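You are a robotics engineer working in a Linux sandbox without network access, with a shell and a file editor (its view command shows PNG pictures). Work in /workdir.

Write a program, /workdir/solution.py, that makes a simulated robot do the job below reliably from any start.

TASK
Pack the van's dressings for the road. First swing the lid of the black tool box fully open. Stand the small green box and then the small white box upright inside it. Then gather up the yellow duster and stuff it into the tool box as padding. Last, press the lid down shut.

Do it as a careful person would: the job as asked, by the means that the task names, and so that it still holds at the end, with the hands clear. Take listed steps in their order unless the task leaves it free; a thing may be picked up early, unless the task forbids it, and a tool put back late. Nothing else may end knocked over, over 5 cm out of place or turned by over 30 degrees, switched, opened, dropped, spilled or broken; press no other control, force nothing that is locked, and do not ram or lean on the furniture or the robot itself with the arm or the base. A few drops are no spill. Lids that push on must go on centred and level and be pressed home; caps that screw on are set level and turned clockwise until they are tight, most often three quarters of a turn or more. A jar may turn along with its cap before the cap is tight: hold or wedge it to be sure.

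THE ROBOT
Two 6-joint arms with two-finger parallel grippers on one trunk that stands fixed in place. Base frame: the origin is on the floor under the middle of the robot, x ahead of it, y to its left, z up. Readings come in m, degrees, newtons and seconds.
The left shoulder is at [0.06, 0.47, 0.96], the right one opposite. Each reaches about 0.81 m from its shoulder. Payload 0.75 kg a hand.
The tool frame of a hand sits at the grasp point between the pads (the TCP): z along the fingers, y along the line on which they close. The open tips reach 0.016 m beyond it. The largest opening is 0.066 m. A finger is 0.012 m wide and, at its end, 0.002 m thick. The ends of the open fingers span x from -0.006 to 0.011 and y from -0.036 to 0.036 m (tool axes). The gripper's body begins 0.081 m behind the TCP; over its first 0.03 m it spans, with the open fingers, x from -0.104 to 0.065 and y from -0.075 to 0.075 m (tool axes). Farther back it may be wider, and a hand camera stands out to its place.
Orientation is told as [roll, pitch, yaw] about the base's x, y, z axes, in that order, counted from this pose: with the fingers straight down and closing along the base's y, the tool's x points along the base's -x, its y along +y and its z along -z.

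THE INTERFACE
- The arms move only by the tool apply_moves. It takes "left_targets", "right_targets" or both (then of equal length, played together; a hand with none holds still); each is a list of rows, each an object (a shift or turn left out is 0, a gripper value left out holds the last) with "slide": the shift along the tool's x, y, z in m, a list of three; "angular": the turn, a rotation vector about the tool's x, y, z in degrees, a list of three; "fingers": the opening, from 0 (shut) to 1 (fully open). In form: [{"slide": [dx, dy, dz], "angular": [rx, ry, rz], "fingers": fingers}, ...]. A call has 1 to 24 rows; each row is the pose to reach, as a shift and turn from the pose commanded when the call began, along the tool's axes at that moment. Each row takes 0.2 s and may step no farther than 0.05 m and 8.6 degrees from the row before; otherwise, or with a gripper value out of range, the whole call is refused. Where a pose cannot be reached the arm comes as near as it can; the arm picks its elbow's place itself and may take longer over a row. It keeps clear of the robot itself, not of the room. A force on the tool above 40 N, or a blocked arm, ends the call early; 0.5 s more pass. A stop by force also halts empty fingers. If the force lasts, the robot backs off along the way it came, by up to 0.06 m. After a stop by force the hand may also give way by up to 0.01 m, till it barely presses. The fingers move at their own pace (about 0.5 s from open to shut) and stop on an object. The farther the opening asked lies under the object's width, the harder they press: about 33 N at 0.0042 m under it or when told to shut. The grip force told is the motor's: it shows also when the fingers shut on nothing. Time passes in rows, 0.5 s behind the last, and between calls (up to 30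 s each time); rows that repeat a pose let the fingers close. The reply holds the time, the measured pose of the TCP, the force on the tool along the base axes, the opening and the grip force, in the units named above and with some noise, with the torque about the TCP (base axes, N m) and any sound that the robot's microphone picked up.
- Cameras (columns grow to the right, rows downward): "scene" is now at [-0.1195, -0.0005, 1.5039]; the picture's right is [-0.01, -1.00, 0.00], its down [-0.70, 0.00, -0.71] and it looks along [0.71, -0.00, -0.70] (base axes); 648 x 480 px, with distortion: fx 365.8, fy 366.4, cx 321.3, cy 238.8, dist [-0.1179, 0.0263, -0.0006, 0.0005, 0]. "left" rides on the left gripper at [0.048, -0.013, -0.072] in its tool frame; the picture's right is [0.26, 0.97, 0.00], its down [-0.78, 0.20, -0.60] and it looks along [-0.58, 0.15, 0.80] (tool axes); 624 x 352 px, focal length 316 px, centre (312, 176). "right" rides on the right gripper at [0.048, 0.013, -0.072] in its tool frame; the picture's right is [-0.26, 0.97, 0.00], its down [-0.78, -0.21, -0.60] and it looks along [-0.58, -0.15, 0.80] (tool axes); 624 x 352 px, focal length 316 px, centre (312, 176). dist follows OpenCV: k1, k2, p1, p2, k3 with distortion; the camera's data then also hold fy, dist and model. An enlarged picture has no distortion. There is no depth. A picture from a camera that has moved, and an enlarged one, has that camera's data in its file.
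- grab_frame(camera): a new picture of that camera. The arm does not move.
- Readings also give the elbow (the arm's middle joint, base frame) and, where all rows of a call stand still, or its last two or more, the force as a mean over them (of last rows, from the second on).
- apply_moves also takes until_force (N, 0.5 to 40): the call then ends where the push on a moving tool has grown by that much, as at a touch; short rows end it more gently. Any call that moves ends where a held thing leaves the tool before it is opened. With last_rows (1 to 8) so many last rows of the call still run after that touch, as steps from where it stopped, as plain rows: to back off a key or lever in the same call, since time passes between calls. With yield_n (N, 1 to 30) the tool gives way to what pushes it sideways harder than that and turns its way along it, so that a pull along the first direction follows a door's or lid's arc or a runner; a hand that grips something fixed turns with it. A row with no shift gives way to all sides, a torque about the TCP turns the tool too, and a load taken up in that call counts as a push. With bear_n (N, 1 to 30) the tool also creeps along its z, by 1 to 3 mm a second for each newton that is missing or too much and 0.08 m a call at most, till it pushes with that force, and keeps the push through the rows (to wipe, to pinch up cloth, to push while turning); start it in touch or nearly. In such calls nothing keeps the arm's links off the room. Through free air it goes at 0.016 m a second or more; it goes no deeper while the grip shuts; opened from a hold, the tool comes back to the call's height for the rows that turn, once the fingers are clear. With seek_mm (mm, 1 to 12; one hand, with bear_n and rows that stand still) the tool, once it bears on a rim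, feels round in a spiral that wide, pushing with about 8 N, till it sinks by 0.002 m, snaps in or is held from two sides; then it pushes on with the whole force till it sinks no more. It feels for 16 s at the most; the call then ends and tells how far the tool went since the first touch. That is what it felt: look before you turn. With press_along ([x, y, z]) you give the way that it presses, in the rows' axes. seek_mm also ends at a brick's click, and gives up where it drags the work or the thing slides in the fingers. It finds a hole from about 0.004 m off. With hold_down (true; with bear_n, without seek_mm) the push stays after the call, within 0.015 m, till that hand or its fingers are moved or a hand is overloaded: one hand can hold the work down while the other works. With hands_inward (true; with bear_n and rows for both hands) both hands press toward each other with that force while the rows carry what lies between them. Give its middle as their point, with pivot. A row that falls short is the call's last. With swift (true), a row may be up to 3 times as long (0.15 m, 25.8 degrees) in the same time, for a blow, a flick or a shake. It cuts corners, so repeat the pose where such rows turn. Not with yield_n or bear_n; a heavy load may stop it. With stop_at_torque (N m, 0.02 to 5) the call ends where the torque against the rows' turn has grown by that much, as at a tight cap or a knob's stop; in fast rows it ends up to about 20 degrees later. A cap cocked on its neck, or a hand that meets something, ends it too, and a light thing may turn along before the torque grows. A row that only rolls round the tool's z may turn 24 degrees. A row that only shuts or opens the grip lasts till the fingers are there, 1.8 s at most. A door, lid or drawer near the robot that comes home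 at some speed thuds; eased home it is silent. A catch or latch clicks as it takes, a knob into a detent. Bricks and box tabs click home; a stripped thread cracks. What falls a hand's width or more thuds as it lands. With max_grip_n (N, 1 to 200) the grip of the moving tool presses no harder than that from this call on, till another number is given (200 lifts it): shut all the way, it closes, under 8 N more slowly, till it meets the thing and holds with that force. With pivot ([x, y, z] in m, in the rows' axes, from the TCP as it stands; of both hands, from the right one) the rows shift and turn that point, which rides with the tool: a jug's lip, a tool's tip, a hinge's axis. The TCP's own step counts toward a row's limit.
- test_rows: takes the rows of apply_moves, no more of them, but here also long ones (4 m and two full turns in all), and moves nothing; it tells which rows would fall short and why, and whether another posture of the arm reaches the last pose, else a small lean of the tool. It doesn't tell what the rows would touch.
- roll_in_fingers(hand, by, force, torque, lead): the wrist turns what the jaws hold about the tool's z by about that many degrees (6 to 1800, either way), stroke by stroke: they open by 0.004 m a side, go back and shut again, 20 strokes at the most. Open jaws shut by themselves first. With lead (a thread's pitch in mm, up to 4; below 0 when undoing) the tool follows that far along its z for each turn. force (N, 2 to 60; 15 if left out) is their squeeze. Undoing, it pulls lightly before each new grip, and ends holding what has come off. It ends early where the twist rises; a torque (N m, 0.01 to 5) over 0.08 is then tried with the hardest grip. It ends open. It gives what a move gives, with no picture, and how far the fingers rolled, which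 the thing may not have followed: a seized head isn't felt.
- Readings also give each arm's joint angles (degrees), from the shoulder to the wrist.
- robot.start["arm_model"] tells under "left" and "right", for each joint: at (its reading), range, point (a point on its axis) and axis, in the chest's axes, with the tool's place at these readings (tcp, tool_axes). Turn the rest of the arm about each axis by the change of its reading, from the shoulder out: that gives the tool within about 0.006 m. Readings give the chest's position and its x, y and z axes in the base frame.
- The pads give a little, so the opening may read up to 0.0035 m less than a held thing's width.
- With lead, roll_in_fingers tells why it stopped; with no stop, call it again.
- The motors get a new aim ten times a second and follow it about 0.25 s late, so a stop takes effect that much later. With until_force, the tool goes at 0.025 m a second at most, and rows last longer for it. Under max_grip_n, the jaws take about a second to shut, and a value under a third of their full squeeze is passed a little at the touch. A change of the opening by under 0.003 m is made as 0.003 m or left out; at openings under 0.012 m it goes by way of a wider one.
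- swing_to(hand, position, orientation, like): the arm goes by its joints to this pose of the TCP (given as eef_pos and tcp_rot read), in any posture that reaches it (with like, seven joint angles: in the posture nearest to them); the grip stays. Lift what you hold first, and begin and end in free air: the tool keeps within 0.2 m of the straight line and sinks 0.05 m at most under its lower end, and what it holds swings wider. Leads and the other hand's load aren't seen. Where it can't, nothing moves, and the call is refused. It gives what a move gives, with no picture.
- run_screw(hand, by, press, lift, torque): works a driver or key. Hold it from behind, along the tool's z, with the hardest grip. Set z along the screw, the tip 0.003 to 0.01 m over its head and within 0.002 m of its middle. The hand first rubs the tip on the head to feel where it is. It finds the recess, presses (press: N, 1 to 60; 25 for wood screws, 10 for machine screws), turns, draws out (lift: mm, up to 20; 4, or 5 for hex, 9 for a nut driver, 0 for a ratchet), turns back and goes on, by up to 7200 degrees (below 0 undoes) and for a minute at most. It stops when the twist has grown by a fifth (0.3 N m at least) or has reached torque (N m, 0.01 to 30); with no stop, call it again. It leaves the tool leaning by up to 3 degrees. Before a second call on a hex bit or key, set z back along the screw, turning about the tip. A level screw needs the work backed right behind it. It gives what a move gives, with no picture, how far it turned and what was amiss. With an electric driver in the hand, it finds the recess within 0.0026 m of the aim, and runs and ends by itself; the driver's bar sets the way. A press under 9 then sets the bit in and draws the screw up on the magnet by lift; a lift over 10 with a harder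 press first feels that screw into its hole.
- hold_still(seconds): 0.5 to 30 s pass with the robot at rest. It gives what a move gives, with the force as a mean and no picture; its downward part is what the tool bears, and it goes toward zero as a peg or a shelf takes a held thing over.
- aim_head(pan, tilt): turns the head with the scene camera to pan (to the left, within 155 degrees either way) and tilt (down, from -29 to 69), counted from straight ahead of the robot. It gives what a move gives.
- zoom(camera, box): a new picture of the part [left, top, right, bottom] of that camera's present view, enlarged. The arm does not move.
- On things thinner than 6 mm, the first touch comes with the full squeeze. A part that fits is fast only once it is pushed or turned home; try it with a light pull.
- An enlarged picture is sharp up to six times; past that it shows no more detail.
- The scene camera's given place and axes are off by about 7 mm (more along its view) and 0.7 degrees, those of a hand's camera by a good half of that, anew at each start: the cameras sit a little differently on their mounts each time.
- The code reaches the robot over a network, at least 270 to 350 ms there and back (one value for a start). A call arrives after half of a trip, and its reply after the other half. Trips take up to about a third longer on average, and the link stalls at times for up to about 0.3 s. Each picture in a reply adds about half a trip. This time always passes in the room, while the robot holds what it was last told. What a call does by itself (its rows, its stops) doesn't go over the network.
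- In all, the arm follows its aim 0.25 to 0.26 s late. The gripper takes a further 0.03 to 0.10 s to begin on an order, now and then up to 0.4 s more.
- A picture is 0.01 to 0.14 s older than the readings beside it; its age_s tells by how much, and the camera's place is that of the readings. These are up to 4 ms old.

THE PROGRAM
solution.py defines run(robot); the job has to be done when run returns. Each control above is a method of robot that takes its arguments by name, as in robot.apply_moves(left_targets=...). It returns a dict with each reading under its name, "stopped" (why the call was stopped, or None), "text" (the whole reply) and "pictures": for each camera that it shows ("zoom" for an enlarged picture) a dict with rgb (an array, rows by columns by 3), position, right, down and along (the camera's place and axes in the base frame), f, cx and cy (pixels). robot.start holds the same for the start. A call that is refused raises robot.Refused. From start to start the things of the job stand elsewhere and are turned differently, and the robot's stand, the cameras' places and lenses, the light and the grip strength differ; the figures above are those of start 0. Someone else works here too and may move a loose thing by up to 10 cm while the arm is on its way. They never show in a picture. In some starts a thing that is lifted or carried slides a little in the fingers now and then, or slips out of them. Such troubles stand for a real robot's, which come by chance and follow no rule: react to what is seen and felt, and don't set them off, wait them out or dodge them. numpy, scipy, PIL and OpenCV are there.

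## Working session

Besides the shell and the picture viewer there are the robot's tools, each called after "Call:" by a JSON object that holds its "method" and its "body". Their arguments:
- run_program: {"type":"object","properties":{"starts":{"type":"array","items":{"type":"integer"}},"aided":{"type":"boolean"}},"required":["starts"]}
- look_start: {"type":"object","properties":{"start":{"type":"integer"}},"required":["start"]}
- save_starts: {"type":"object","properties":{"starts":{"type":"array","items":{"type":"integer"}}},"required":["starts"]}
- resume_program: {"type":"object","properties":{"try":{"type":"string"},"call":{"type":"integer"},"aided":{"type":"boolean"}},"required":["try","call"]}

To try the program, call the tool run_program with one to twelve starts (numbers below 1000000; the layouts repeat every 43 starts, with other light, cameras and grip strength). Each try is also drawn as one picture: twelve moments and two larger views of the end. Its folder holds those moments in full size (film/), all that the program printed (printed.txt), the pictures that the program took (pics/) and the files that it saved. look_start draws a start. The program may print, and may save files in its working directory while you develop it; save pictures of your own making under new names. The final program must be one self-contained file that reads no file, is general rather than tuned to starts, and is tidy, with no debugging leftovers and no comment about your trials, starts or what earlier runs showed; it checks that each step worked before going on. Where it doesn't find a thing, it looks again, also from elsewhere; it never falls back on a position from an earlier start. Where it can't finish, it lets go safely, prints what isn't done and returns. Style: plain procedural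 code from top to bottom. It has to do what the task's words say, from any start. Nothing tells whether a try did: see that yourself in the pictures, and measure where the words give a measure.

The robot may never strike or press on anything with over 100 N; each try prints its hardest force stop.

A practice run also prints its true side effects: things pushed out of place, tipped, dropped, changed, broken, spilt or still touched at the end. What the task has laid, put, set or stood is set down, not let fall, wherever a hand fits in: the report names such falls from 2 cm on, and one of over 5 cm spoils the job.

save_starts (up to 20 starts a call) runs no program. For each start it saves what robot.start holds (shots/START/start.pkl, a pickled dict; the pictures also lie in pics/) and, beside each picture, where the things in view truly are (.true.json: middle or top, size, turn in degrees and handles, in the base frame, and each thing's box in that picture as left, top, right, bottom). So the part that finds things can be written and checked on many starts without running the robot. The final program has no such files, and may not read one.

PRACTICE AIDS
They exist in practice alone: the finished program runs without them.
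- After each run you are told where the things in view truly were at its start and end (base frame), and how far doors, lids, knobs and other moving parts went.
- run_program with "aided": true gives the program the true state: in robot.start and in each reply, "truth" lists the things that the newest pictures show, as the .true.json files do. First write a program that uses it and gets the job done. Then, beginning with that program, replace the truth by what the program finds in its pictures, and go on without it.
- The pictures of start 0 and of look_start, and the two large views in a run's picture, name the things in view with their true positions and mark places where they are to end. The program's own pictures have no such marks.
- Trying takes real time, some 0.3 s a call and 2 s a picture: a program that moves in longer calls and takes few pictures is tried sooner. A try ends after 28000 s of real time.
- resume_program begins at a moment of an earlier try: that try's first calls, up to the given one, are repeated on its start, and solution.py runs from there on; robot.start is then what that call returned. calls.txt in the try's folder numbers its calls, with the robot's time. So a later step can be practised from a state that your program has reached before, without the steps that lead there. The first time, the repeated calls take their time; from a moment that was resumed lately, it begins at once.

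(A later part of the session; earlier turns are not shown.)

```bash
cd /workdir && ls && wc -l src/*.py dev/*.py && cat src/a_head.py src/b_geom.py
```

```text
dev
pics
runs
shots
solution.py
src
start0
   44 src/a_head.py
  209 src/b_geom.py
   72 src/c_path.py
  128 src/d_move.py
  253 src/e_plan.py
  236 src/g_steps.py
   58 dev/aided.py
   56 dev/base0.py
   34 dev/dbg.py
   96 dev/exp1.py
   35 dev/exp2.py
   19 dev/exp3.py
   30 dev/f1.py
   14 dev/f2.py
   23 dev/f3.py
   16 dev/kin0.py
   21 dev/lay.py
   12 dev/sheet.py
   28 dev/showlog.py
    9 dev/summ.py
   18 dev/t1.py
   19 dev/t2.py
   14 dev/t3.py
   11 dev/t4.py
   13 dev/t5.py
 1468 total
"""Pack the van's dressings: open the tool box, stand two cartons in it, add the duster, shut it.

Lengths are in metres and angles in radians. A pose is a pair (position, axes) in the base frame.
The tool box's own frame has x along its length and y towards its hinge. A point of the lid is
given as (along the hinge, out from the hinge, up from the lid's rim).
"""
import itertools

import cv2
import numpy as np
from scipy import ndimage
from scipy.spatial.transform import Rotation

rad = np.radians
UP = np.array([0.0, 0.0, 1.0])
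FINGERS_DOWN = np.diag([-1.0, 1.0, -1.0])

TABLE_Z = 0.88
TABLE_DEPTH = 0.365
BOX_HALF = np.array([0.197, 0.1])
BOX_HEIGHT = 0.123
BOX_FLOOR = 0.004
HINGE = np.array([0.0, 0.106, 0.124])
LID_REACH = 0.207
LID_DEPTH = 0.05
LID_OPEN = rad(105)
LID_POISED = rad(67)
CARTONS = {"green": np.array([0.066, 0.04, 0.065]), "white": np.array([0.066, 0.04, 0.08])}

SHOULDER = {"left": np.array([0.06, 0.47, 0.96]), "right": np.array([0.06, -0.47, 0.96])}
UPPER_ARM = np.array([0.06, 0.0, 0.3])
FOREARM = 0.3
HAND = 0.2
TIP = 0.016
WIDEST = 0.066
DECK_Z = 0.833
HOME = rad([0, -19.3, 91, 0, 109, 0])
LOOK = (0.02, 0, -0.065)
JOINT_LOW = rad([-110, -60, 24, -150, 14, -166])
JOINT_HIGH = rad([110, 62, 152, 150, 118, 166])


class Failed(Exception):
    """A step that cannot be finished."""


# ---------------------------------------------------------------- geometry

def turn(axis, angle):
    """Rotation matrices about x (0), y (1) or z (2), for one angle or an array of them."""
    angle = np.asarray(angle, float)
    i, j = (axis + 1) % 3, (axis + 2) % 3
    m = np.zeros(angle.shape + (3, 3))
    m[..., axis, axis] = 1
    m[..., i, i] = m[..., j, j] = np.cos(angle)
    m[..., j, i] = np.sin(angle)
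    m[..., i, j] = -np.sin(angle)
    return m


def apply(axes, vectors):
    return (axes @ np.asarray(vectors, float)[..., None])[..., 0]


def grid(*values):
    """All combinations of the values, one flat array for each argument."""
    return [v.ravel() for v in np.meshgrid(*values, indexing="ij")]


def tool_axes(heading, tilt, roll=0.0):
    """Fingers tilted from straight down towards a heading, then rolled about their own line."""
    return turn(2, heading) @ turn(1, -np.asarray(tilt)) @ FINGERS_DOWN @ turn(2, roll)


def box_pose(box):
    return np.array([box[0], box[1], TABLE_Z]), turn(2, box[2])


def box_point(box, points):
    origin, axes = box_pose(box)
    return origin + apply(axes, points)


def in_box_frame(box, points):
    origin, axes = box_pose(box)
    return (points - origin) @ axes


def lid_pose(box, angle):
    """The hinge's middle and the lid's axes; the second axis runs from the hinge to the front."""
    return box_point(box, HINGE), turn(2, box[2]) @ turn(0, -np.asarray(angle)) @ turn(2, np.pi)


def lid_point(box, angle, points):
    origin, axes = lid_pose(box, angle)
    return origin + apply(axes, points)


# ---------------------------------------------------------------- the arms

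def link_poses(side, q):
    """Poses of upper arm, forearm, lower forearm, wrist and tool for rows of joint angles."""
    upper = turn(2, q[..., 0]) @ turn(1, q[..., 1])
    fore = upper @ turn(1, q[..., 2] - np.pi / 2)
    lower = fore @ turn(0, q[..., 3])
    wrist = lower @ turn(1, q[..., 4])
    tool = wrist @ turn(0, q[..., 5]) @ turn(1, np.pi / 2)
    elbow = SHOULDER[side] + upper @ UPPER_ARM
    centre = elbow + FOREARM * fore[..., 0]
    shoulder = np.broadcast_to(SHOULDER[side], elbow.shape)
    return [(shoulder, upper), (elbow, fore), (centre, lower), (centre, wrist),
            (centre + HAND * tool[..., 2], tool)]


def tool_pose(side, q):
    return link_poses(side, np.asarray(q))[-1]


def joints_for(side, position, axes):
    """Elbow-up joint angles for tool poses; out of reach, the elbow comes out beyond its limit."""
    arm = position - HAND * axes[..., 2] - SHOULDER[side]
    out, up = np.hypot(arm[..., 0], arm[..., 1]), arm[..., 2]
    length = np.linalg.norm(UPPER_ARM)
    span = np.minimum(np.hypot(out, up), length + FOREARM)
    rise = np.arctan2(up, out) + np.arccos(
        np.clip((length ** 2 + span ** 2 - FOREARM ** 2) / (2 * length * span), -1, 1))
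    slope = np.arctan2(up - length * np.sin(rise), out - length * np.cos(rise))
    waist = np.arctan2(arm[..., 1], arm[..., 0])
    shoulder = np.arctan2(UPPER_ARM[2], UPPER_ARM[0]) - rise
    m = np.swapaxes(turn(2, waist) @ turn(1, -slope), -1, -2) @ axes @ turn(1, -np.pi / 2)
    return np.stack([waist, shoulder, np.pi / 2 - shoulder - slope,
                     np.arctan2(m[..., 1, 0], -m[..., 2, 0]), np.arccos(np.clip(m[..., 0, 0], -1, 1)),
                     np.arctan2(m[..., 0, 1], m[..., 0, 2])], -1)


def within_limits(q):
    bracket_on_forearm = (np.abs(q[..., 5]) > rad(105)) & (q[..., 4] > rad(100))
    return np.all((q > JOINT_LOW) & (q < JOINT_HIGH), -1) & ~bracket_on_forearm


def finger_balls(opening):
    """Balls (x, y, z, radius) in the tool frame that cover both fingers."""
    slices = [(0.002, 0.001, 0.012, 0.004), (0.005, 0.003, 0.002, 0.005), (0.008, 0.006, -0.011, 0.007),
              (0.011, 0.011, -0.026, 0.009), (0.015, 0.019, -0.046, 0.012), (0.012, 0.02, -0.067, 0.012)]
    return np.array([(0.001 + a * x, b * (opening / 2 + y), z, r)
                     for x, y, z, r in slices for a in (-1, 1) for b in (-1, 1)])


LINK_BALLS = [
    np.array([(0, 0, z, 0.026) for z in (0.14, 0.18, 0.22)]
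             + [(x, y, 0.29, 0.034) for x in (0.0, 0.045) for y in (-0.022, 0.022)]),
    np.array([(x, y, 0, 0.029) for x in (0.02, 0.055) for y in (-0.022, 0.022)]
             + [(x, 0, 0, 0.024) for x in (0.09, 0.115, 0.14, 0.165, 0.19)]),
    np.array([(x, y, 0, 0.026) for x in (-0.078, -0.052, -0.026, 0.0) for y in (-0.016, 0.016)]),
    np.array([(x, y, 0, 0.024) for x in (0.025, 0.05) for y in (-0.014, 0.014)]),
    np.array([(x * (0.021 - 0.18 * abs(y)), y, -0.092, 0.013)
              for x in (-1, 1) for y in (-0.064, -0.043, -0.021, 0.0, 0.021, 0.043, 0.064)]
             + [(0.054, -0.014, -0.08, 0.014), (0.054, 0.014, -0.08, 0.014), (-0.012, 0, -0.12, 0.028),
                (-0.058, 0, -0.132, 0.016), (-0.092, 0, -0.122, 0.03)])]


def arm_balls(side, q, opening, load=None):
    """Centres and radii of the balls that cover the arm, then the fingers, then any load."""
    poses = link_poses(side, q)
    parts = list(zip(poses, LINK_BALLS))
    if opening is not None:
        parts.append((poses[-1], finger_balls(opening)))
    if load is not None:
        parts.append(((poses[-1][0], np.eye(3)) if load["hangs"] else poses[-1], load["balls"]))
    centres = [p[..., None, :] + balls[:, :3] @ np.swapaxes(axes, -1, -2) for (p, axes), balls in parts]
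    return np.concatenate(centres, -2), np.concatenate([balls[:, 3] for _, balls in parts])


# ---------------------------------------------------------------- obstacles

def block(pose, low, high):
    """A cuboid as (centre, axes, half size), from two opposite corners in a frame."""
    low, high = np.array(low, float), np.array(high, float)
    return pose[0] + pose[1] @ (low + high) / 2, pose[1], np.abs(high - low) / 2


def room_blocks(world):
    """The table, the pegboard with what hangs on it, and the robot's own trunk."""
    base = (np.zeros(3), np.eye(3))
    back = world["back"]
    return [block(base, (back - TABLE_DEPTH, -2, 0), (2, 2, TABLE_Z)),
            block(base, (back - 0.022, -2, TABLE_Z + 0.21), (2, 2, 3)),
            block(base, (back - 0.04, -2, TABLE_Z + 0.4), (2, 2, 3)),
            block(base, (back + 0.01, -2, 0), (2, 2, 3)),
            block(base, (-1, -0.15, 0), (-0.03, 0.15, 3))]


def tub_blocks(box):
    pose = box_pose(box)
    x, y = BOX_HALF
    return ([block(pose, (s * (x - 0.008), -y, 0), (s * x, y, BOX_HEIGHT)) for s in (-1, 1)]
            + [block(pose, (-x, s * (y - 0.008), 0), (x, s * (y + 0.003), BOX_HEIGHT)) for s in (-1, 1)])


def lid_blocks(box, angle, hollow=False):
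    """The lid's shell (or just its top and front), its carrying handle and its two latch plates."""
    pose = lid_pose(box, angle)
    x = BOX_HALF[0]
    shell = [(0.003, LID_DEPTH - 0.005), (LID_REACH - 0.006, 0)] if hollow else [(0.003, 0)]
    return ([block(pose, (-x, y, z), (x, LID_REACH, LID_DEPTH)) for y, z in shell]
            + [block(pose, (-0.07, 0.095, LID_DEPTH), (0.07, 0.117, LID_DEPTH + 0.033))]
            + [block(pose, (s * 0.09, LID_REACH, -0.013), (s * 0.135, LID_REACH + 0.005, 0.025)) for s in (-1, 1)])


def carton_block(carton):
    return carton["centre"], carton["axes"], carton["size"] / 2


def carton_balls(size):
    """Balls that fill a carton, about its middle."""
    return np.array([(*(np.array(corner) * (size / 2 - 0.009)), 0.011)
                     for corner in itertools.product((-1, 0, 1), (-1, 1), (-1, 0, 1))])


def obstacles(world, without=()):
    blocks = room_blocks(world)
    if "tub" not in without:
        blocks += tub_blocks(world["box"])
    if "lid" not in without:
        blocks += lid_blocks(world["box"], world["lid"])
    return blocks + [carton_block(c) for name, c in world["cartons"].items() if name not in without]


def distance_to(blocks, centres, radii):
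    """The least gap between any ball and any block, for each row of balls."""
    centres = centres.astype(np.float32)
    gaps = np.full(centres.shape[:-1], 9, np.float32)
    for middle, axes, half in blocks:
        d = np.abs((centres - np.float32(middle)) @ np.float32(axes)) - np.float32(half)
        deepest = np.maximum(np.maximum(d[..., 0], d[..., 1]), d[..., 2])
        np.maximum(d, 0, out=d)
        np.minimum(gaps, np.sqrt(np.einsum("...i,...i", d, d)) + np.minimum(deepest, 0), out=gaps)
    return (gaps - radii).min(-1)


def clearance(side, q, blocks, opening, load=None):
    """Free room round the arm for rows of joint angles; -1 where the joints are out of range."""
    q = np.atleast_2d(q)
    room = np.full(len(q), -1.0)
    good = np.flatnonzero(within_limits(q))
    for i in range(0, len(good), 500):
        rows = good[i:i + 500]
        centres, radii = arm_balls(side, q[rows], opening, load)
        hand = slice(len(LINK_BALLS[0]) + len(LINK_BALLS[1]), None)
        own_base = np.linalg.norm(centres[:, hand] - SHOULDER[side], axis=-1) - radii[hand] - 0.1
        room[rows] = np.min([distance_to(blocks, centres, radii), own_base.min(-1),
                             (centres[..., 2] - radii).min(-1) - DECK_Z], 0)
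    return room
```

```bash
cd /workdir && cat src/c_path.py src/d_move.py
```

```text
# ---------------------------------------------------------------- paths

LEVER = np.array([0.5, 0.5, 0.35, 0.15, 0.2, 0.15])


def stride(a, b):
    """About how far the hand travels between two sets of joint angles."""
    return np.linalg.norm((a - b) * LEVER, axis=-1)


def between(a, b, step):
    return np.linspace(a, b, int(np.ceil(stride(a, b) / step)) + 1)[1:]


def grow_trees(start, goal, free, rng, tries):
    """Join two postures by growing a random tree from each; None if they do not meet."""
    trees = [[[start]], [[goal]]]
    for i in range(tries):
        target = start + rng.uniform() * (goal - start) + rng.normal(size=6) * rad([18, 22, 22, 35, 28, 35])
        target = np.clip(target, JOINT_LOW + 0.02, JOINT_HIGH - 0.02)
        ends = {}
        for k in (i % 2, 1 - i % 2):
            branch = trees[k][np.argmin(stride(np.array([b[-1] for b in trees[k]]), target))]
            steps = between(branch[-1], target, 0.012)
            passed = int(np.cumprod(free(steps)).sum())
            if passed == 0:
                break
            trees[k] += [branch + [steps[n]] for n in range(passed - 1, -1, -6)]
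            ends[k] = branch + [steps[passed - 1]]
            target = steps[passed - 1]
            if len(ends) == 2 and passed == len(steps):
                return ends[0] + ends[1][-2::-1]
    return None


def shorten(path, free, rng):
    for _ in range(40):
        dense = np.vstack([path[:1]] + [between(a, b, 0.02) for a, b in zip(path, path[1:])])
        i, j = np.sort(rng.choice(len(dense), 2, replace=False))
        if free(between(dense[i], dense[j], 0.012)).all():
            path = list(dense[:i + 1]) + list(dense[j:])
    return path


def plan_path(start, goal, room, least=0.005):
    """Postures from start to goal with as wide a berth as can be found, or None."""
    rng = np.random.default_rng(0)
    at_start, at_goal = room(np.array([start, goal])) - 0.003
    for margin in (0.04, 0.028, 0.019, 0.012, 0.005):
        if margin < least:
            break

        def free(q):
            need = np.minimum(at_start + 0.15 * stride(q, start), at_goal + 0.15 * stride(q, goal))
            return room(q) >= np.minimum(need, margin)

        if stride(start, goal) < 0.005 or free(between(start, goal, 0.012)).all():
            return [start, goal]
        path = grow_trees(start, goal, free, rng, 250)
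        if path is not None:
            return shorten(path, free, rng)
    return None


def straight(side, a, b, step=0.008):
    """Postures that carry the tool along a straight line from pose a to pose b."""
    spin = Rotation.from_matrix(a[1].T @ b[1]).as_rotvec()
    count = int(np.ceil(max(np.linalg.norm(b[0] - a[0]) / step, np.linalg.norm(spin) / rad(3), 1)))
    t = np.linspace(0, 1, count + 1)[:, None]
    return joints_for(side, a[0] + t * (b[0] - a[0]), a[1] @ Rotation.from_rotvec(t * spin).as_matrix())


# ---------------------------------------------------------------- moving

def call(job, control, **arguments):
    reply = getattr(job["robot"], control)(**arguments)
    job["clicked"] |= "click" in reply["text"]
    if "t" in reply:
        job["reply"] = reply
    return reply


def reading_signs(side):
    return np.array([1, 1, 1, 1, 1, 1] if side == "right" else [-1, 1, 1, -1, 1, -1])


def joints_now(job, side):
    return rad(np.delete(job["reply"][side + "_joint angles"], 2)) * reading_signs(side)


def pose_now(job, side):
    return tool_pose(side, joints_now(job, side))


def grip_width(job, side):
    return job["reply"][side + "_grip_width"]


def lead(side, q, slack):
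    """How far a command has to run ahead of each joint, against friction and the arm's weight."""
    reach = np.linalg.norm((tool_pose(side, q)[0] - SHOULDER[side])[:2])
    return rad(slack * [0.2, 0.4 + reach, 0.55, 0.1, 0.3, 0.1] - [0, 2.5 * reach, 0, 0, 0, 0])


def take_over(job, side):
    """Command the posture that the arm is in, so that later rows count from a known pose."""
    arm = job[side]
    q = joints_now(job, side)
    arm.update(q=q, slack=np.zeros(6), trim=np.zeros(6), sent=q + lead(side, q, np.zeros(6)))
    position, axes = tool_pose(side, arm["sent"])
    try:
        call(job, "swing_to", hand=side, position=position.tolist(),
             orientation=Rotation.from_matrix(axes @ FINGERS_DOWN).as_euler("xyz", degrees=True).tolist(),
             like=list(job["reply"][side + "_joint angles"]))
    except job["robot"].Refused:
        arm["sent"] = q


def rows_to(job, side, commands):
    origin, axes = tool_pose(side, job[side]["sent"])
    positions, turns = tool_pose(side, commands)
    spins = Rotation.from_matrix(axes.T @ turns).as_rotvec(degrees=True)
    return [{"slide": slide.tolist(), "angular": spin.tolist(), "fingers": job[side]["opening"] / WIDEST}
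            for slide, spin in zip((positions - origin) @ axes, spins)]


def send(job, side, commands, **options):
    """Play joint commands as rows. False if the arm was stopped or fell short."""
    arm = job[side]
    rows = []
    for command in commands:
        last = rows[-1] if rows else arm["sent"]
        (p0, a0), (p1, a1) = tool_pose(side, last), tool_pose(side, command)
        parts = max(np.linalg.norm(p1 - p0) / 0.045, Rotation.from_matrix(a0.T @ a1).magnitude() / rad(7.8), 1)
        rows += list(np.linspace(last, command, int(np.ceil(parts)) + 1)[1:])
    for i in range(0, len(rows), 24):
        batch = np.array(rows[i:i + 24])
        reply = call(job, "apply_moves", **{side + "_targets": rows_to(job, side, batch)}, **options)
        arm["sent"] = batch[-1]
        if reply["stopped"] or "out of reach" in reply["text"]:
            take_over(job, side)
            return False
    return True


def follow(job, side, path, pace=0.03, **options):
    """Move through the postures, about `pace` for each row."""
    arm = job[side]
    path = np.vstack([arm["q"], path])
    along = np.concatenate([[0], np.cumsum(stride(path[1:], path[:-1]))])
    marks = np.linspace(0, along[-1], int(along[-1] / pace) + 2)[1:]
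    commands = []
    for q in np.stack([np.interp(marks, along, joint) for joint in path.T], -1):
        arm["slack"] = np.clip(arm["slack"] + (q - arm["q"]) / rad(0.4), -1, 1)
        arm["trim"] = arm["trim"] * np.exp(-stride(q, arm["q"]) / 0.2)
        arm["q"] = q
        commands.append(q + lead(side, q, arm["slack"]) + arm["trim"])
    return send(job, side, commands + commands[-1:], **options)


def settle(job, side, within=0.003):
    """Take out what is left between the wanted and the measured posture."""
    arm = job[side]
    for _ in range(3):
        if np.linalg.norm(pose_now(job, side)[0] - tool_pose(side, arm["q"])[0]) < within:
            break
        miss = arm["q"] - joints_now(job, side)
        way = np.sign(miss) * (np.abs(miss) * LEVER > 0.0012)
        arm["trim"] = arm["trim"] + np.clip(miss, -0.02, 0.02) * (way * arm["slack"] > 0.9)
        arm["slack"] = np.where(way != 0, way, arm["slack"])
        if not send(job, side, [arm["q"] + lead(side, arm["q"], arm["slack"]) + arm["trim"]] * 2):
            return False
    return True


def slide_through(job, side, poses, pace=0.025, **options):
    """Carry the tool from pose to pose on straight lines, without a halt."""
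    poses = [tool_pose(side, job[side]["q"])] + list(poses)
    path = np.vstack([straight(side, a, b) for a, b in zip(poses, poses[1:])])
    usable = np.all((path > JOINT_LOW - rad(6)) & (path < JOINT_HIGH + rad(4)), -1)
    usable[1:] &= stride(path[1:], path[:-1]) < 0.1
    count = int(np.cumprod(usable).sum())
    return count > 1 and follow(job, side, path[1:count], pace, **options) and count == len(path)


def set_fingers(job, side, opening, **options):
    job[side]["opening"] = opening
    return send(job, side, [job[side]["sent"]] * 2, **options)


def travel(job, side, goal, blocks=None, load=None, pace=0.045):
    """Go to a posture by a way that clears everything."""
    blocks = obstacles(job) if blocks is None else blocks
    opening = grip_width(job, side)
    path = plan_path(job[side]["q"], goal, lambda q: clearance(side, q, blocks, opening, load))
    if path is None:
        raise Failed(f"the {side} arm has no clear way")
    return follow(job, side, np.array(path), pace)
```

```bash
cd /workdir && cat src/e_plan.py
```

```text
# ---------------------------------------------------------------- choosing poses

HEADINGS = rad(np.arange(-180, 180, 15))
ROLLS = rad([0, 90, 180, 270])
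RELEASE = 0.056


def shifted(pose, shift=(0, 0, 0), own=(0, 0, 0)):
    """A pose moved along the base's axes and along its own."""
    return pose[0] + shift + apply(pose[1], own), pose[1]


def reachable(side, stages):
    """Postures for stages of (poses, obstacles, opening), and which candidates the arm can follow."""
    postures = np.array([joints_for(side, *poses) for poses, _, _ in stages])
    return postures, within_limits(postures).all(0) & (np.abs(np.diff(postures, axis=0)) < rad(45)).all((0, 2))


def room_along(side, stages, postures):
    room = np.ones(postures.shape[1])
    for q, (_, blocks, opening) in zip(postures, stages):
        alive = room > -0.02
        room[alive] = np.minimum(room[alive], clearance(side, q[alive], blocks, opening))
    return room


def worth(room, ample):
    return np.minimum(room, ample) + np.minimum(room - 0.012, 0)


def choose(job, stages, poses, cost, ample, sides=("left", "right")):
    """The arm and the series of poses with the most room (up to ample) for the least cost."""
    best = {"score": -1.0, "room": -1.0}
    for side in sides:
        postures, usable = reachable(side, stages)
        total = cost + 0.0005 * np.abs(postures[0] - HOME)[:, 3:].sum(-1)
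        total += job["variety"] * job["random"].random(len(total))
        order = np.flatnonzero(usable)[np.argsort(total[usable])]
        for rows in np.split(order, range(400, len(order), 400)):
            if len(rows) == 0 or ample - total[rows[0]] <= best["score"]:
                break
            room = room_along(side, stages, postures[:, rows])
            score = worth(room, ample) - total[rows]
            if score.max() > best["score"]:
                k = rows[np.argmax(score)]
                best = {"side": side, "score": score.max(), "room": room[np.argmax(score)], "index": k,
                        "poses": [(p[k], axes[k]) for p, axes in poses]}
    return best


def against_lid(box, angle, spots, axes, opens, gap=0.0):
    """Tool poses in which the shut fingers lie against the lid, from inside or from outside."""
    origin, frame = lid_pose(box, angle)
    balls = finger_balls(0.0)
    tcp = spots - TIP * (frame.T @ axes)[..., 2]
    x, y, z = np.moveaxis(tcp[:, None] + balls[:, :3] @ np.swapaxes(frame.T @ axes, -1, -2), -1, 0)
    radius = balls[:, 3]
    inset = np.minimum(BOX_HALF[0] - np.abs(x), LID_REACH - y)
    if opens:
        face = np.where((inset > radius + 0.008) & (gap == 0), LID_DEPTH - 0.005, -gap)
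        shift = np.where(inset > -radius / 2, face - radius - z, np.inf).min(-1)
    else:
        shift = np.where(inset > -radius / 2, LID_DEPTH + gap + radius - z, -np.inf).max(-1)
    return origin + apply(frame, tcp + shift[:, None] * UP), axes


def plan_lid_push(job, angles):
    """Shut fingers that push the lid through these angles."""
    opens = angles[-1] > angles[0]
    x, y, gap, heading, tilt, roll = grid([-0.17, -0.12, 0.12, 0.17], [0.14, 0.18], [0.02, 0.035], HEADINGS,
                                          rad(np.arange(0, 106, 15)), ROLLS)
    spots, axes = np.stack([x, y, 0 * x], -1), tool_axes(heading, tilt, roll)
    poses = [against_lid(job["box"], angles[0], spots, axes, opens, gap[:, None])]
    stages = [(poses[0], obstacles(job), 0.0)]
    for angle in angles:
        poses.append(against_lid(job["box"], angle, spots, axes, opens))
        stages += [(poses[-1], obstacles({**job, "lid": angle}), None), (poses[-1], obstacles(job, ["lid"]), 0.0)]
    facing = np.abs(axes[..., 2] @ lid_pose(job["box"], np.mean(angles))[1][:, 2])
    return choose(job, stages, poses, 0.004 * (1 - facing) + 0.05 * (0.18 - y), 0.03)


def plan_lid_pinch(job, angles):
    """A light pinch on the lid's side wall, which draws it through these angles and slips out."""
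    end, y, skew, first, last, roll = grid([-1, 1], [0.135, 0.15, 0.165], rad([-20, -10, 0, 10, 20]),
                                           rad(np.arange(40, 91, 10)), rad([60, 70, 80, 90]), [0, np.pi])
    spots = np.stack([end * (BOX_HALF[0] - 0.002), y, 0.008 + 0 * y], -1)
    heading = job["box"][2] + np.pi / 2 + skew
    poses = [(lid_point(job["box"], angle, spots), tool_axes(heading, first + t * (last - first), roll))
             for angle, t in zip(angles, np.linspace(0, 1, len(angles)))]
    poses = [shifted(poses[0], own=(0, 0, -0.07))] + poses + [shifted(poses[-1], own=(0, 0, -0.11))]
    stages = [(poses[0], obstacles(job), RELEASE)]
    for angle, pose in zip(angles, poses[1:]):
        stages += [(pose, obstacles({**job, "lid": angle}), None),
                   (pose, obstacles(job, ["lid"]) + lid_blocks(job["box"], angle, hollow=True), 0.004)]
    stages.append((poses[-1], obstacles({**job, "lid": angles[-1]}), RELEASE))
    cost = 0.01 * np.abs(skew) + 0.15 * (0.165 - y) + 0.003 * np.abs(last - first) + 0.004 * (np.pi / 2 - last)
    return choose(job, stages, poses, cost, 0.015)


def plan_lid_press(job):
    """Shut fingertips, as upright as may be, on the front of the lowered lid."""
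    x, heading, tilt, roll = grid(np.linspace(-0.15, 0.15, 7), HEADINGS, rad(np.arange(0, 61, 7.5)), ROLLS)
    touch = shifted((lid_point(job["box"], job["lid"], np.stack([x, 0.172 + 0 * x, LID_DEPTH + 0 * x], -1)),
                     tool_axes(heading, tilt, roll)), own=(0, 0, -TIP))
    poses = [shifted(touch, 0.035 * UP), touch]
    stages = [(poses[0], obstacles(job), 0.0), (shifted(touch, -0.02 * UP), obstacles(job), None)]
    return choose(job, stages, poses, 0.015 * tilt + 0.02 * np.abs(x), ample=0.015)


def plan_box_drag(job, distance):
    """Shut fingertips inside the wall that faces the robot, which draw the box that far nearer."""
    heading, tilt, roll = grid(HEADINGS, rad(np.arange(0, 46, 7.5)), ROLLS)
    towards = -box_pose(job["box"])[1][0, :2]
    reach = np.min((BOX_HALF - 0.012) / np.maximum(np.abs(towards), 1e-6))
    tips = np.tile(box_point(job["box"], [*(towards * reach), BOX_HEIGHT - 0.025]), (len(tilt), 1))
    touch = shifted((tips, tool_axes(heading, tilt, roll)), own=(0, 0, -TIP))
    poses = [shifted(touch, (0.035, 0, 0.05)), shifted(touch, (0.035, 0, 0)), shifted(touch, (-distance, 0, 0))]
    stages = [(poses[0], obstacles(job), 0.0), (poses[1], obstacles(job), 0.0), (touch, obstacles(job), None),
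              (poses[2], obstacles(job, ["tub"]), 0.0)]
    return choose(job, stages, poses, 0.01 * np.abs(touch[1][:, 0, 2]) + 0.003 * tilt, ample=0.015)


def carton_grips():
    """Ways to hold a carton, as poses from the middle of its top, and what each costs."""
    tilt, roll, along, depth = grid(rad(np.arange(-60, 61, 15)), [0, np.pi], [-0.017, 0, 0.017], [0.005, 0.016])
    cost = 0.15 * np.abs(along) + 0.4 * (0.016 - depth) + 0.003 * tilt ** 2
    return np.stack([along, 0 * along, -depth], -1), tool_axes(0 * tilt, tilt, roll), cost


def grip_poses(tops, frames, points, axes):
    return tops + apply(frames, points), frames @ axes


def carton_top(carton):
    return carton["centre"] + carton["axes"][:, 2] * carton["size"][2] / 2


def rate_picks(job, side, name):
    """For each grip: the best score for picking the carton up with it, and how to go about it."""
    carton = job["cartons"][name]
    points, axes, grip_cost = carton_grips()
    grip, lean, twist = grid(np.arange(len(points)), rad([0, -8, 8, -16, 16]), rad([0, -10, 10, -20, 20]))
    slanted = turn(2, twist) @ turn(0, lean) @ axes[grip]
    pose = grip_poses(carton_top(carton), carton["axes"], points[grip], slanted)
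    openings = np.array([WIDEST, RELEASE])
    rooms = np.full((len(grip), 2), -1.0)
    for k, opening in enumerate(openings):
        stages = [(p, obstacles(job, [name]), opening)
                  for p in (shifted(pose, own=LOOK), pose, shifted(pose, 0.04 * UP))]
        postures, usable = reachable(side, stages)
        rooms[usable, k] = room_along(side, stages, postures[:, usable])
    cost = (grip_cost[grip] + 0.02 * np.abs(lean) + 0.012 * np.abs(twist))[:, None] + 0.5 * (WIDEST - openings)
    score = (worth(rooms, 0.02) - cost).reshape(len(points), -1)
    best = np.argmax(score, 1) + np.arange(len(points)) * score.shape[1]
    return [{"side": side, "score": score.flat[k], "room": rooms.flat[k], "opening": openings[k % 2],
             "point": points[grip[k // 2]], "axes": slanted[k // 2], "held": axes[grip[k // 2]]} for k in best]


def box_spots(job, name):
    """Places for a carton on the box's floor, towards the chosen end: tops, frames and costs."""
    x, y, yaw = grid(np.linspace(-0.063, 0.147, 11), np.linspace(-0.051, 0.051, 7), HEADINGS)
    tops = box_point(job["box"], np.stack([job["end"] * x, y, 0 * x + BOX_FLOOR + CARTONS[name][2]], -1))
    frames = turn(2, job["box"][2] + yaw)
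    balls = carton_balls(CARTONS[name])
    centres = (tops - UP * (CARTONS[name][2] / 2 - 0.03))[:, None] + balls[:, :3] @ np.swapaxes(frames, -1, -2)
    gap = distance_to(obstacles(job, [name]), centres, balls[:, 3])
    cost = 0.07 * (0.147 - x) + 0.6 * np.maximum(0.02 - gap, 0)
    return tops[gap > 0.008], frames[gap > 0.008], cost[gap > 0.008]


def deck_spots(name, side, grip):
    """Places on the robot's own deck from which this arm can take a carton with this grip."""
    y, yaw = grid([-0.1, 0.0, 0.1], HEADINGS)
    tops, frames = np.stack([0.07 + 0 * y, y, 0 * y + DECK_Z + CARTONS[name][2]], -1), turn(2, yaw)
    pose = grip_poses(tops, frames, grip["point"], grip["held"])
    stages = [(shifted(pose, own=LOOK), [], WIDEST), (pose, [], WIDEST), (shifted(pose, 0.04 * UP), [], WIDEST)]
    postures, usable = reachable(side, stages)
    cost = 0.03 * ~usable + 0.002 * np.abs(postures[1] - HOME)[:, 3:].sum(-1)
    return tops, frames, cost - cost.min()


def plan_placing(job, side, name, spots, picks):
    """The best of these picks together with a spot to stand the carton on."""
    tops, frames, cost = spots
    pick, spot = grid(np.arange(len(picks)), np.arange(len(tops)))
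    points, axes, scores = (np.array([p[key] for p in picks])[pick] for key in ("point", "held", "score"))
    pose = grip_poses(tops[spot], frames[spot], points, axes)
    poses = [shifted(pose, h * UP) for h in (0.1, 0.05, 0)]
    plan = choose(job, [(p, obstacles(job, [name]), RELEASE) for p in poses], poses, cost[spot] - scores, 0.02, [side])
    if "index" in plan:
        k = plan["index"]
        plan.update(pick=picks[pick[k]], carton={"centre": tops[spot[k]] - UP * CARTONS[name][2] / 2,
                                                 "axes": frames[spot[k]], "size": CARTONS[name]})
    return plan


def plan_transfer(job, name):
    """How to get a carton into the box: straight, or by way of the deck for a new grip."""
    spots = box_spots(job, name)
    free = [{"score": -cost, "point": point, "held": axes} for point, axes, cost in zip(*carton_grips())]
    final = max((plan_placing(job, side, name, spots, free) for side in SHOULDER), key=lambda p: p["score"])
    plans = []
    for side in SHOULDER:
        picks = [pick for pick in rate_picks(job, side, name) if pick["room"] > 0]
        if not picks or "pick" not in final:
            continue
        plan = plan_placing(job, side, name, spots, picks)
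        plans.append({**plan, "ends": plan.get("carton")})
        if job["cartons"][name]["centre"][2] > TABLE_Z:
            plan = plan_placing(job, side, name, deck_spots(name, final["side"], final["pick"]), picks)
            plans.append({**plan, "ends": final["carton"], "score": plan["score"] + final["score"] - 0.028})
    return max(plans, key=lambda plan: plan["score"], default={"score": -1.0, "room": -1.0})


def plan_duster_lift(job, side, point):
    """An upright pinch near a point of the duster, and a lift till the cloth hangs free."""
    dx, dy, yaw, tilt = grid([-0.02, 0, 0.02], [-0.02, 0, 0.02, 0.04], HEADINGS, rad([0, 15, 30, 45]))
    waist = np.arctan2(*(point - SHOULDER[side])[1::-1])
    tips = point + np.stack([dx, dy, 0 * dx], -1)
    poses = [(tips + (TIP + h) * UP, tool_axes(waist + 0 * yaw, t * tilt, yaw))
             for h, t in ((0.06, 0), (0, 0), (0.1, 0.2), (0.18, 0.6), (0.26, 1))]
    stages = [(pose, obstacles(job), opening) for pose, opening in zip(poses, (WIDEST, None, 0.0, 0.0, 0.0))]
    cost = 0.2 * np.hypot(dx, dy) + 0.004 * np.abs(np.sin(yaw)) + 0.002 * tilt
    return choose(job, stages, poses, cost, 0.02, [side])


def plan_duster_drop(job, side):
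    """A way straight down into the free part of the box, deep enough to draw the cloth in."""
    x, low, heading, more, last, roll = grid(np.linspace(-0.1, 0.1, 6), [0.05, 0.08, 0.11], HEADINGS,
                                             rad([0, 20, 40, 60]), rad([0, 15, 30, 45, 60]), ROLLS)
    foot = box_point(job["box"], np.stack([x, 0 * x, 0 * x], -1))
    poses = [(foot + (low + t * (0.35 - low))[:, None] * UP, tool_axes(heading, last + t * t * more, roll))
             for t in (1, 0.75, 0.5, 0.25, 0)]
    stages = [(pose, obstacles(job), 0.0) for pose in poses[:3]] + [(pose, obstacles(job), 0.04) for pose in poses[3:]]
    crowding = sum(np.maximum(0.13 - np.linalg.norm((foot - c["centre"])[:, :2], axis=-1), 0)
                   for c in job["cartons"].values())
    return choose(job, stages, poses, 0.15 * crowding + 0.15 * low + 0.002 * more, 0.02, [side])


def choose_end(job):
    """The end of the open box at which the cartons best stand, with the duster beside them."""
    scores = {}
    for end in (-1, 1):
        world = {**job, "end": end, "cartons": dict(job["cartons"])}
        scores[end] = 0
        for name in job["cartons"]:
            plan = plan_transfer(world, name)
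            scores[end] += plan["score"]
            world["cartons"][name] = plan.get("ends") or world["cartons"][name]
        scores[end] += 0.5 * max(plan_duster_drop(world, "left")["score"], -0.02)
    return max(scores, key=scores.get)
```

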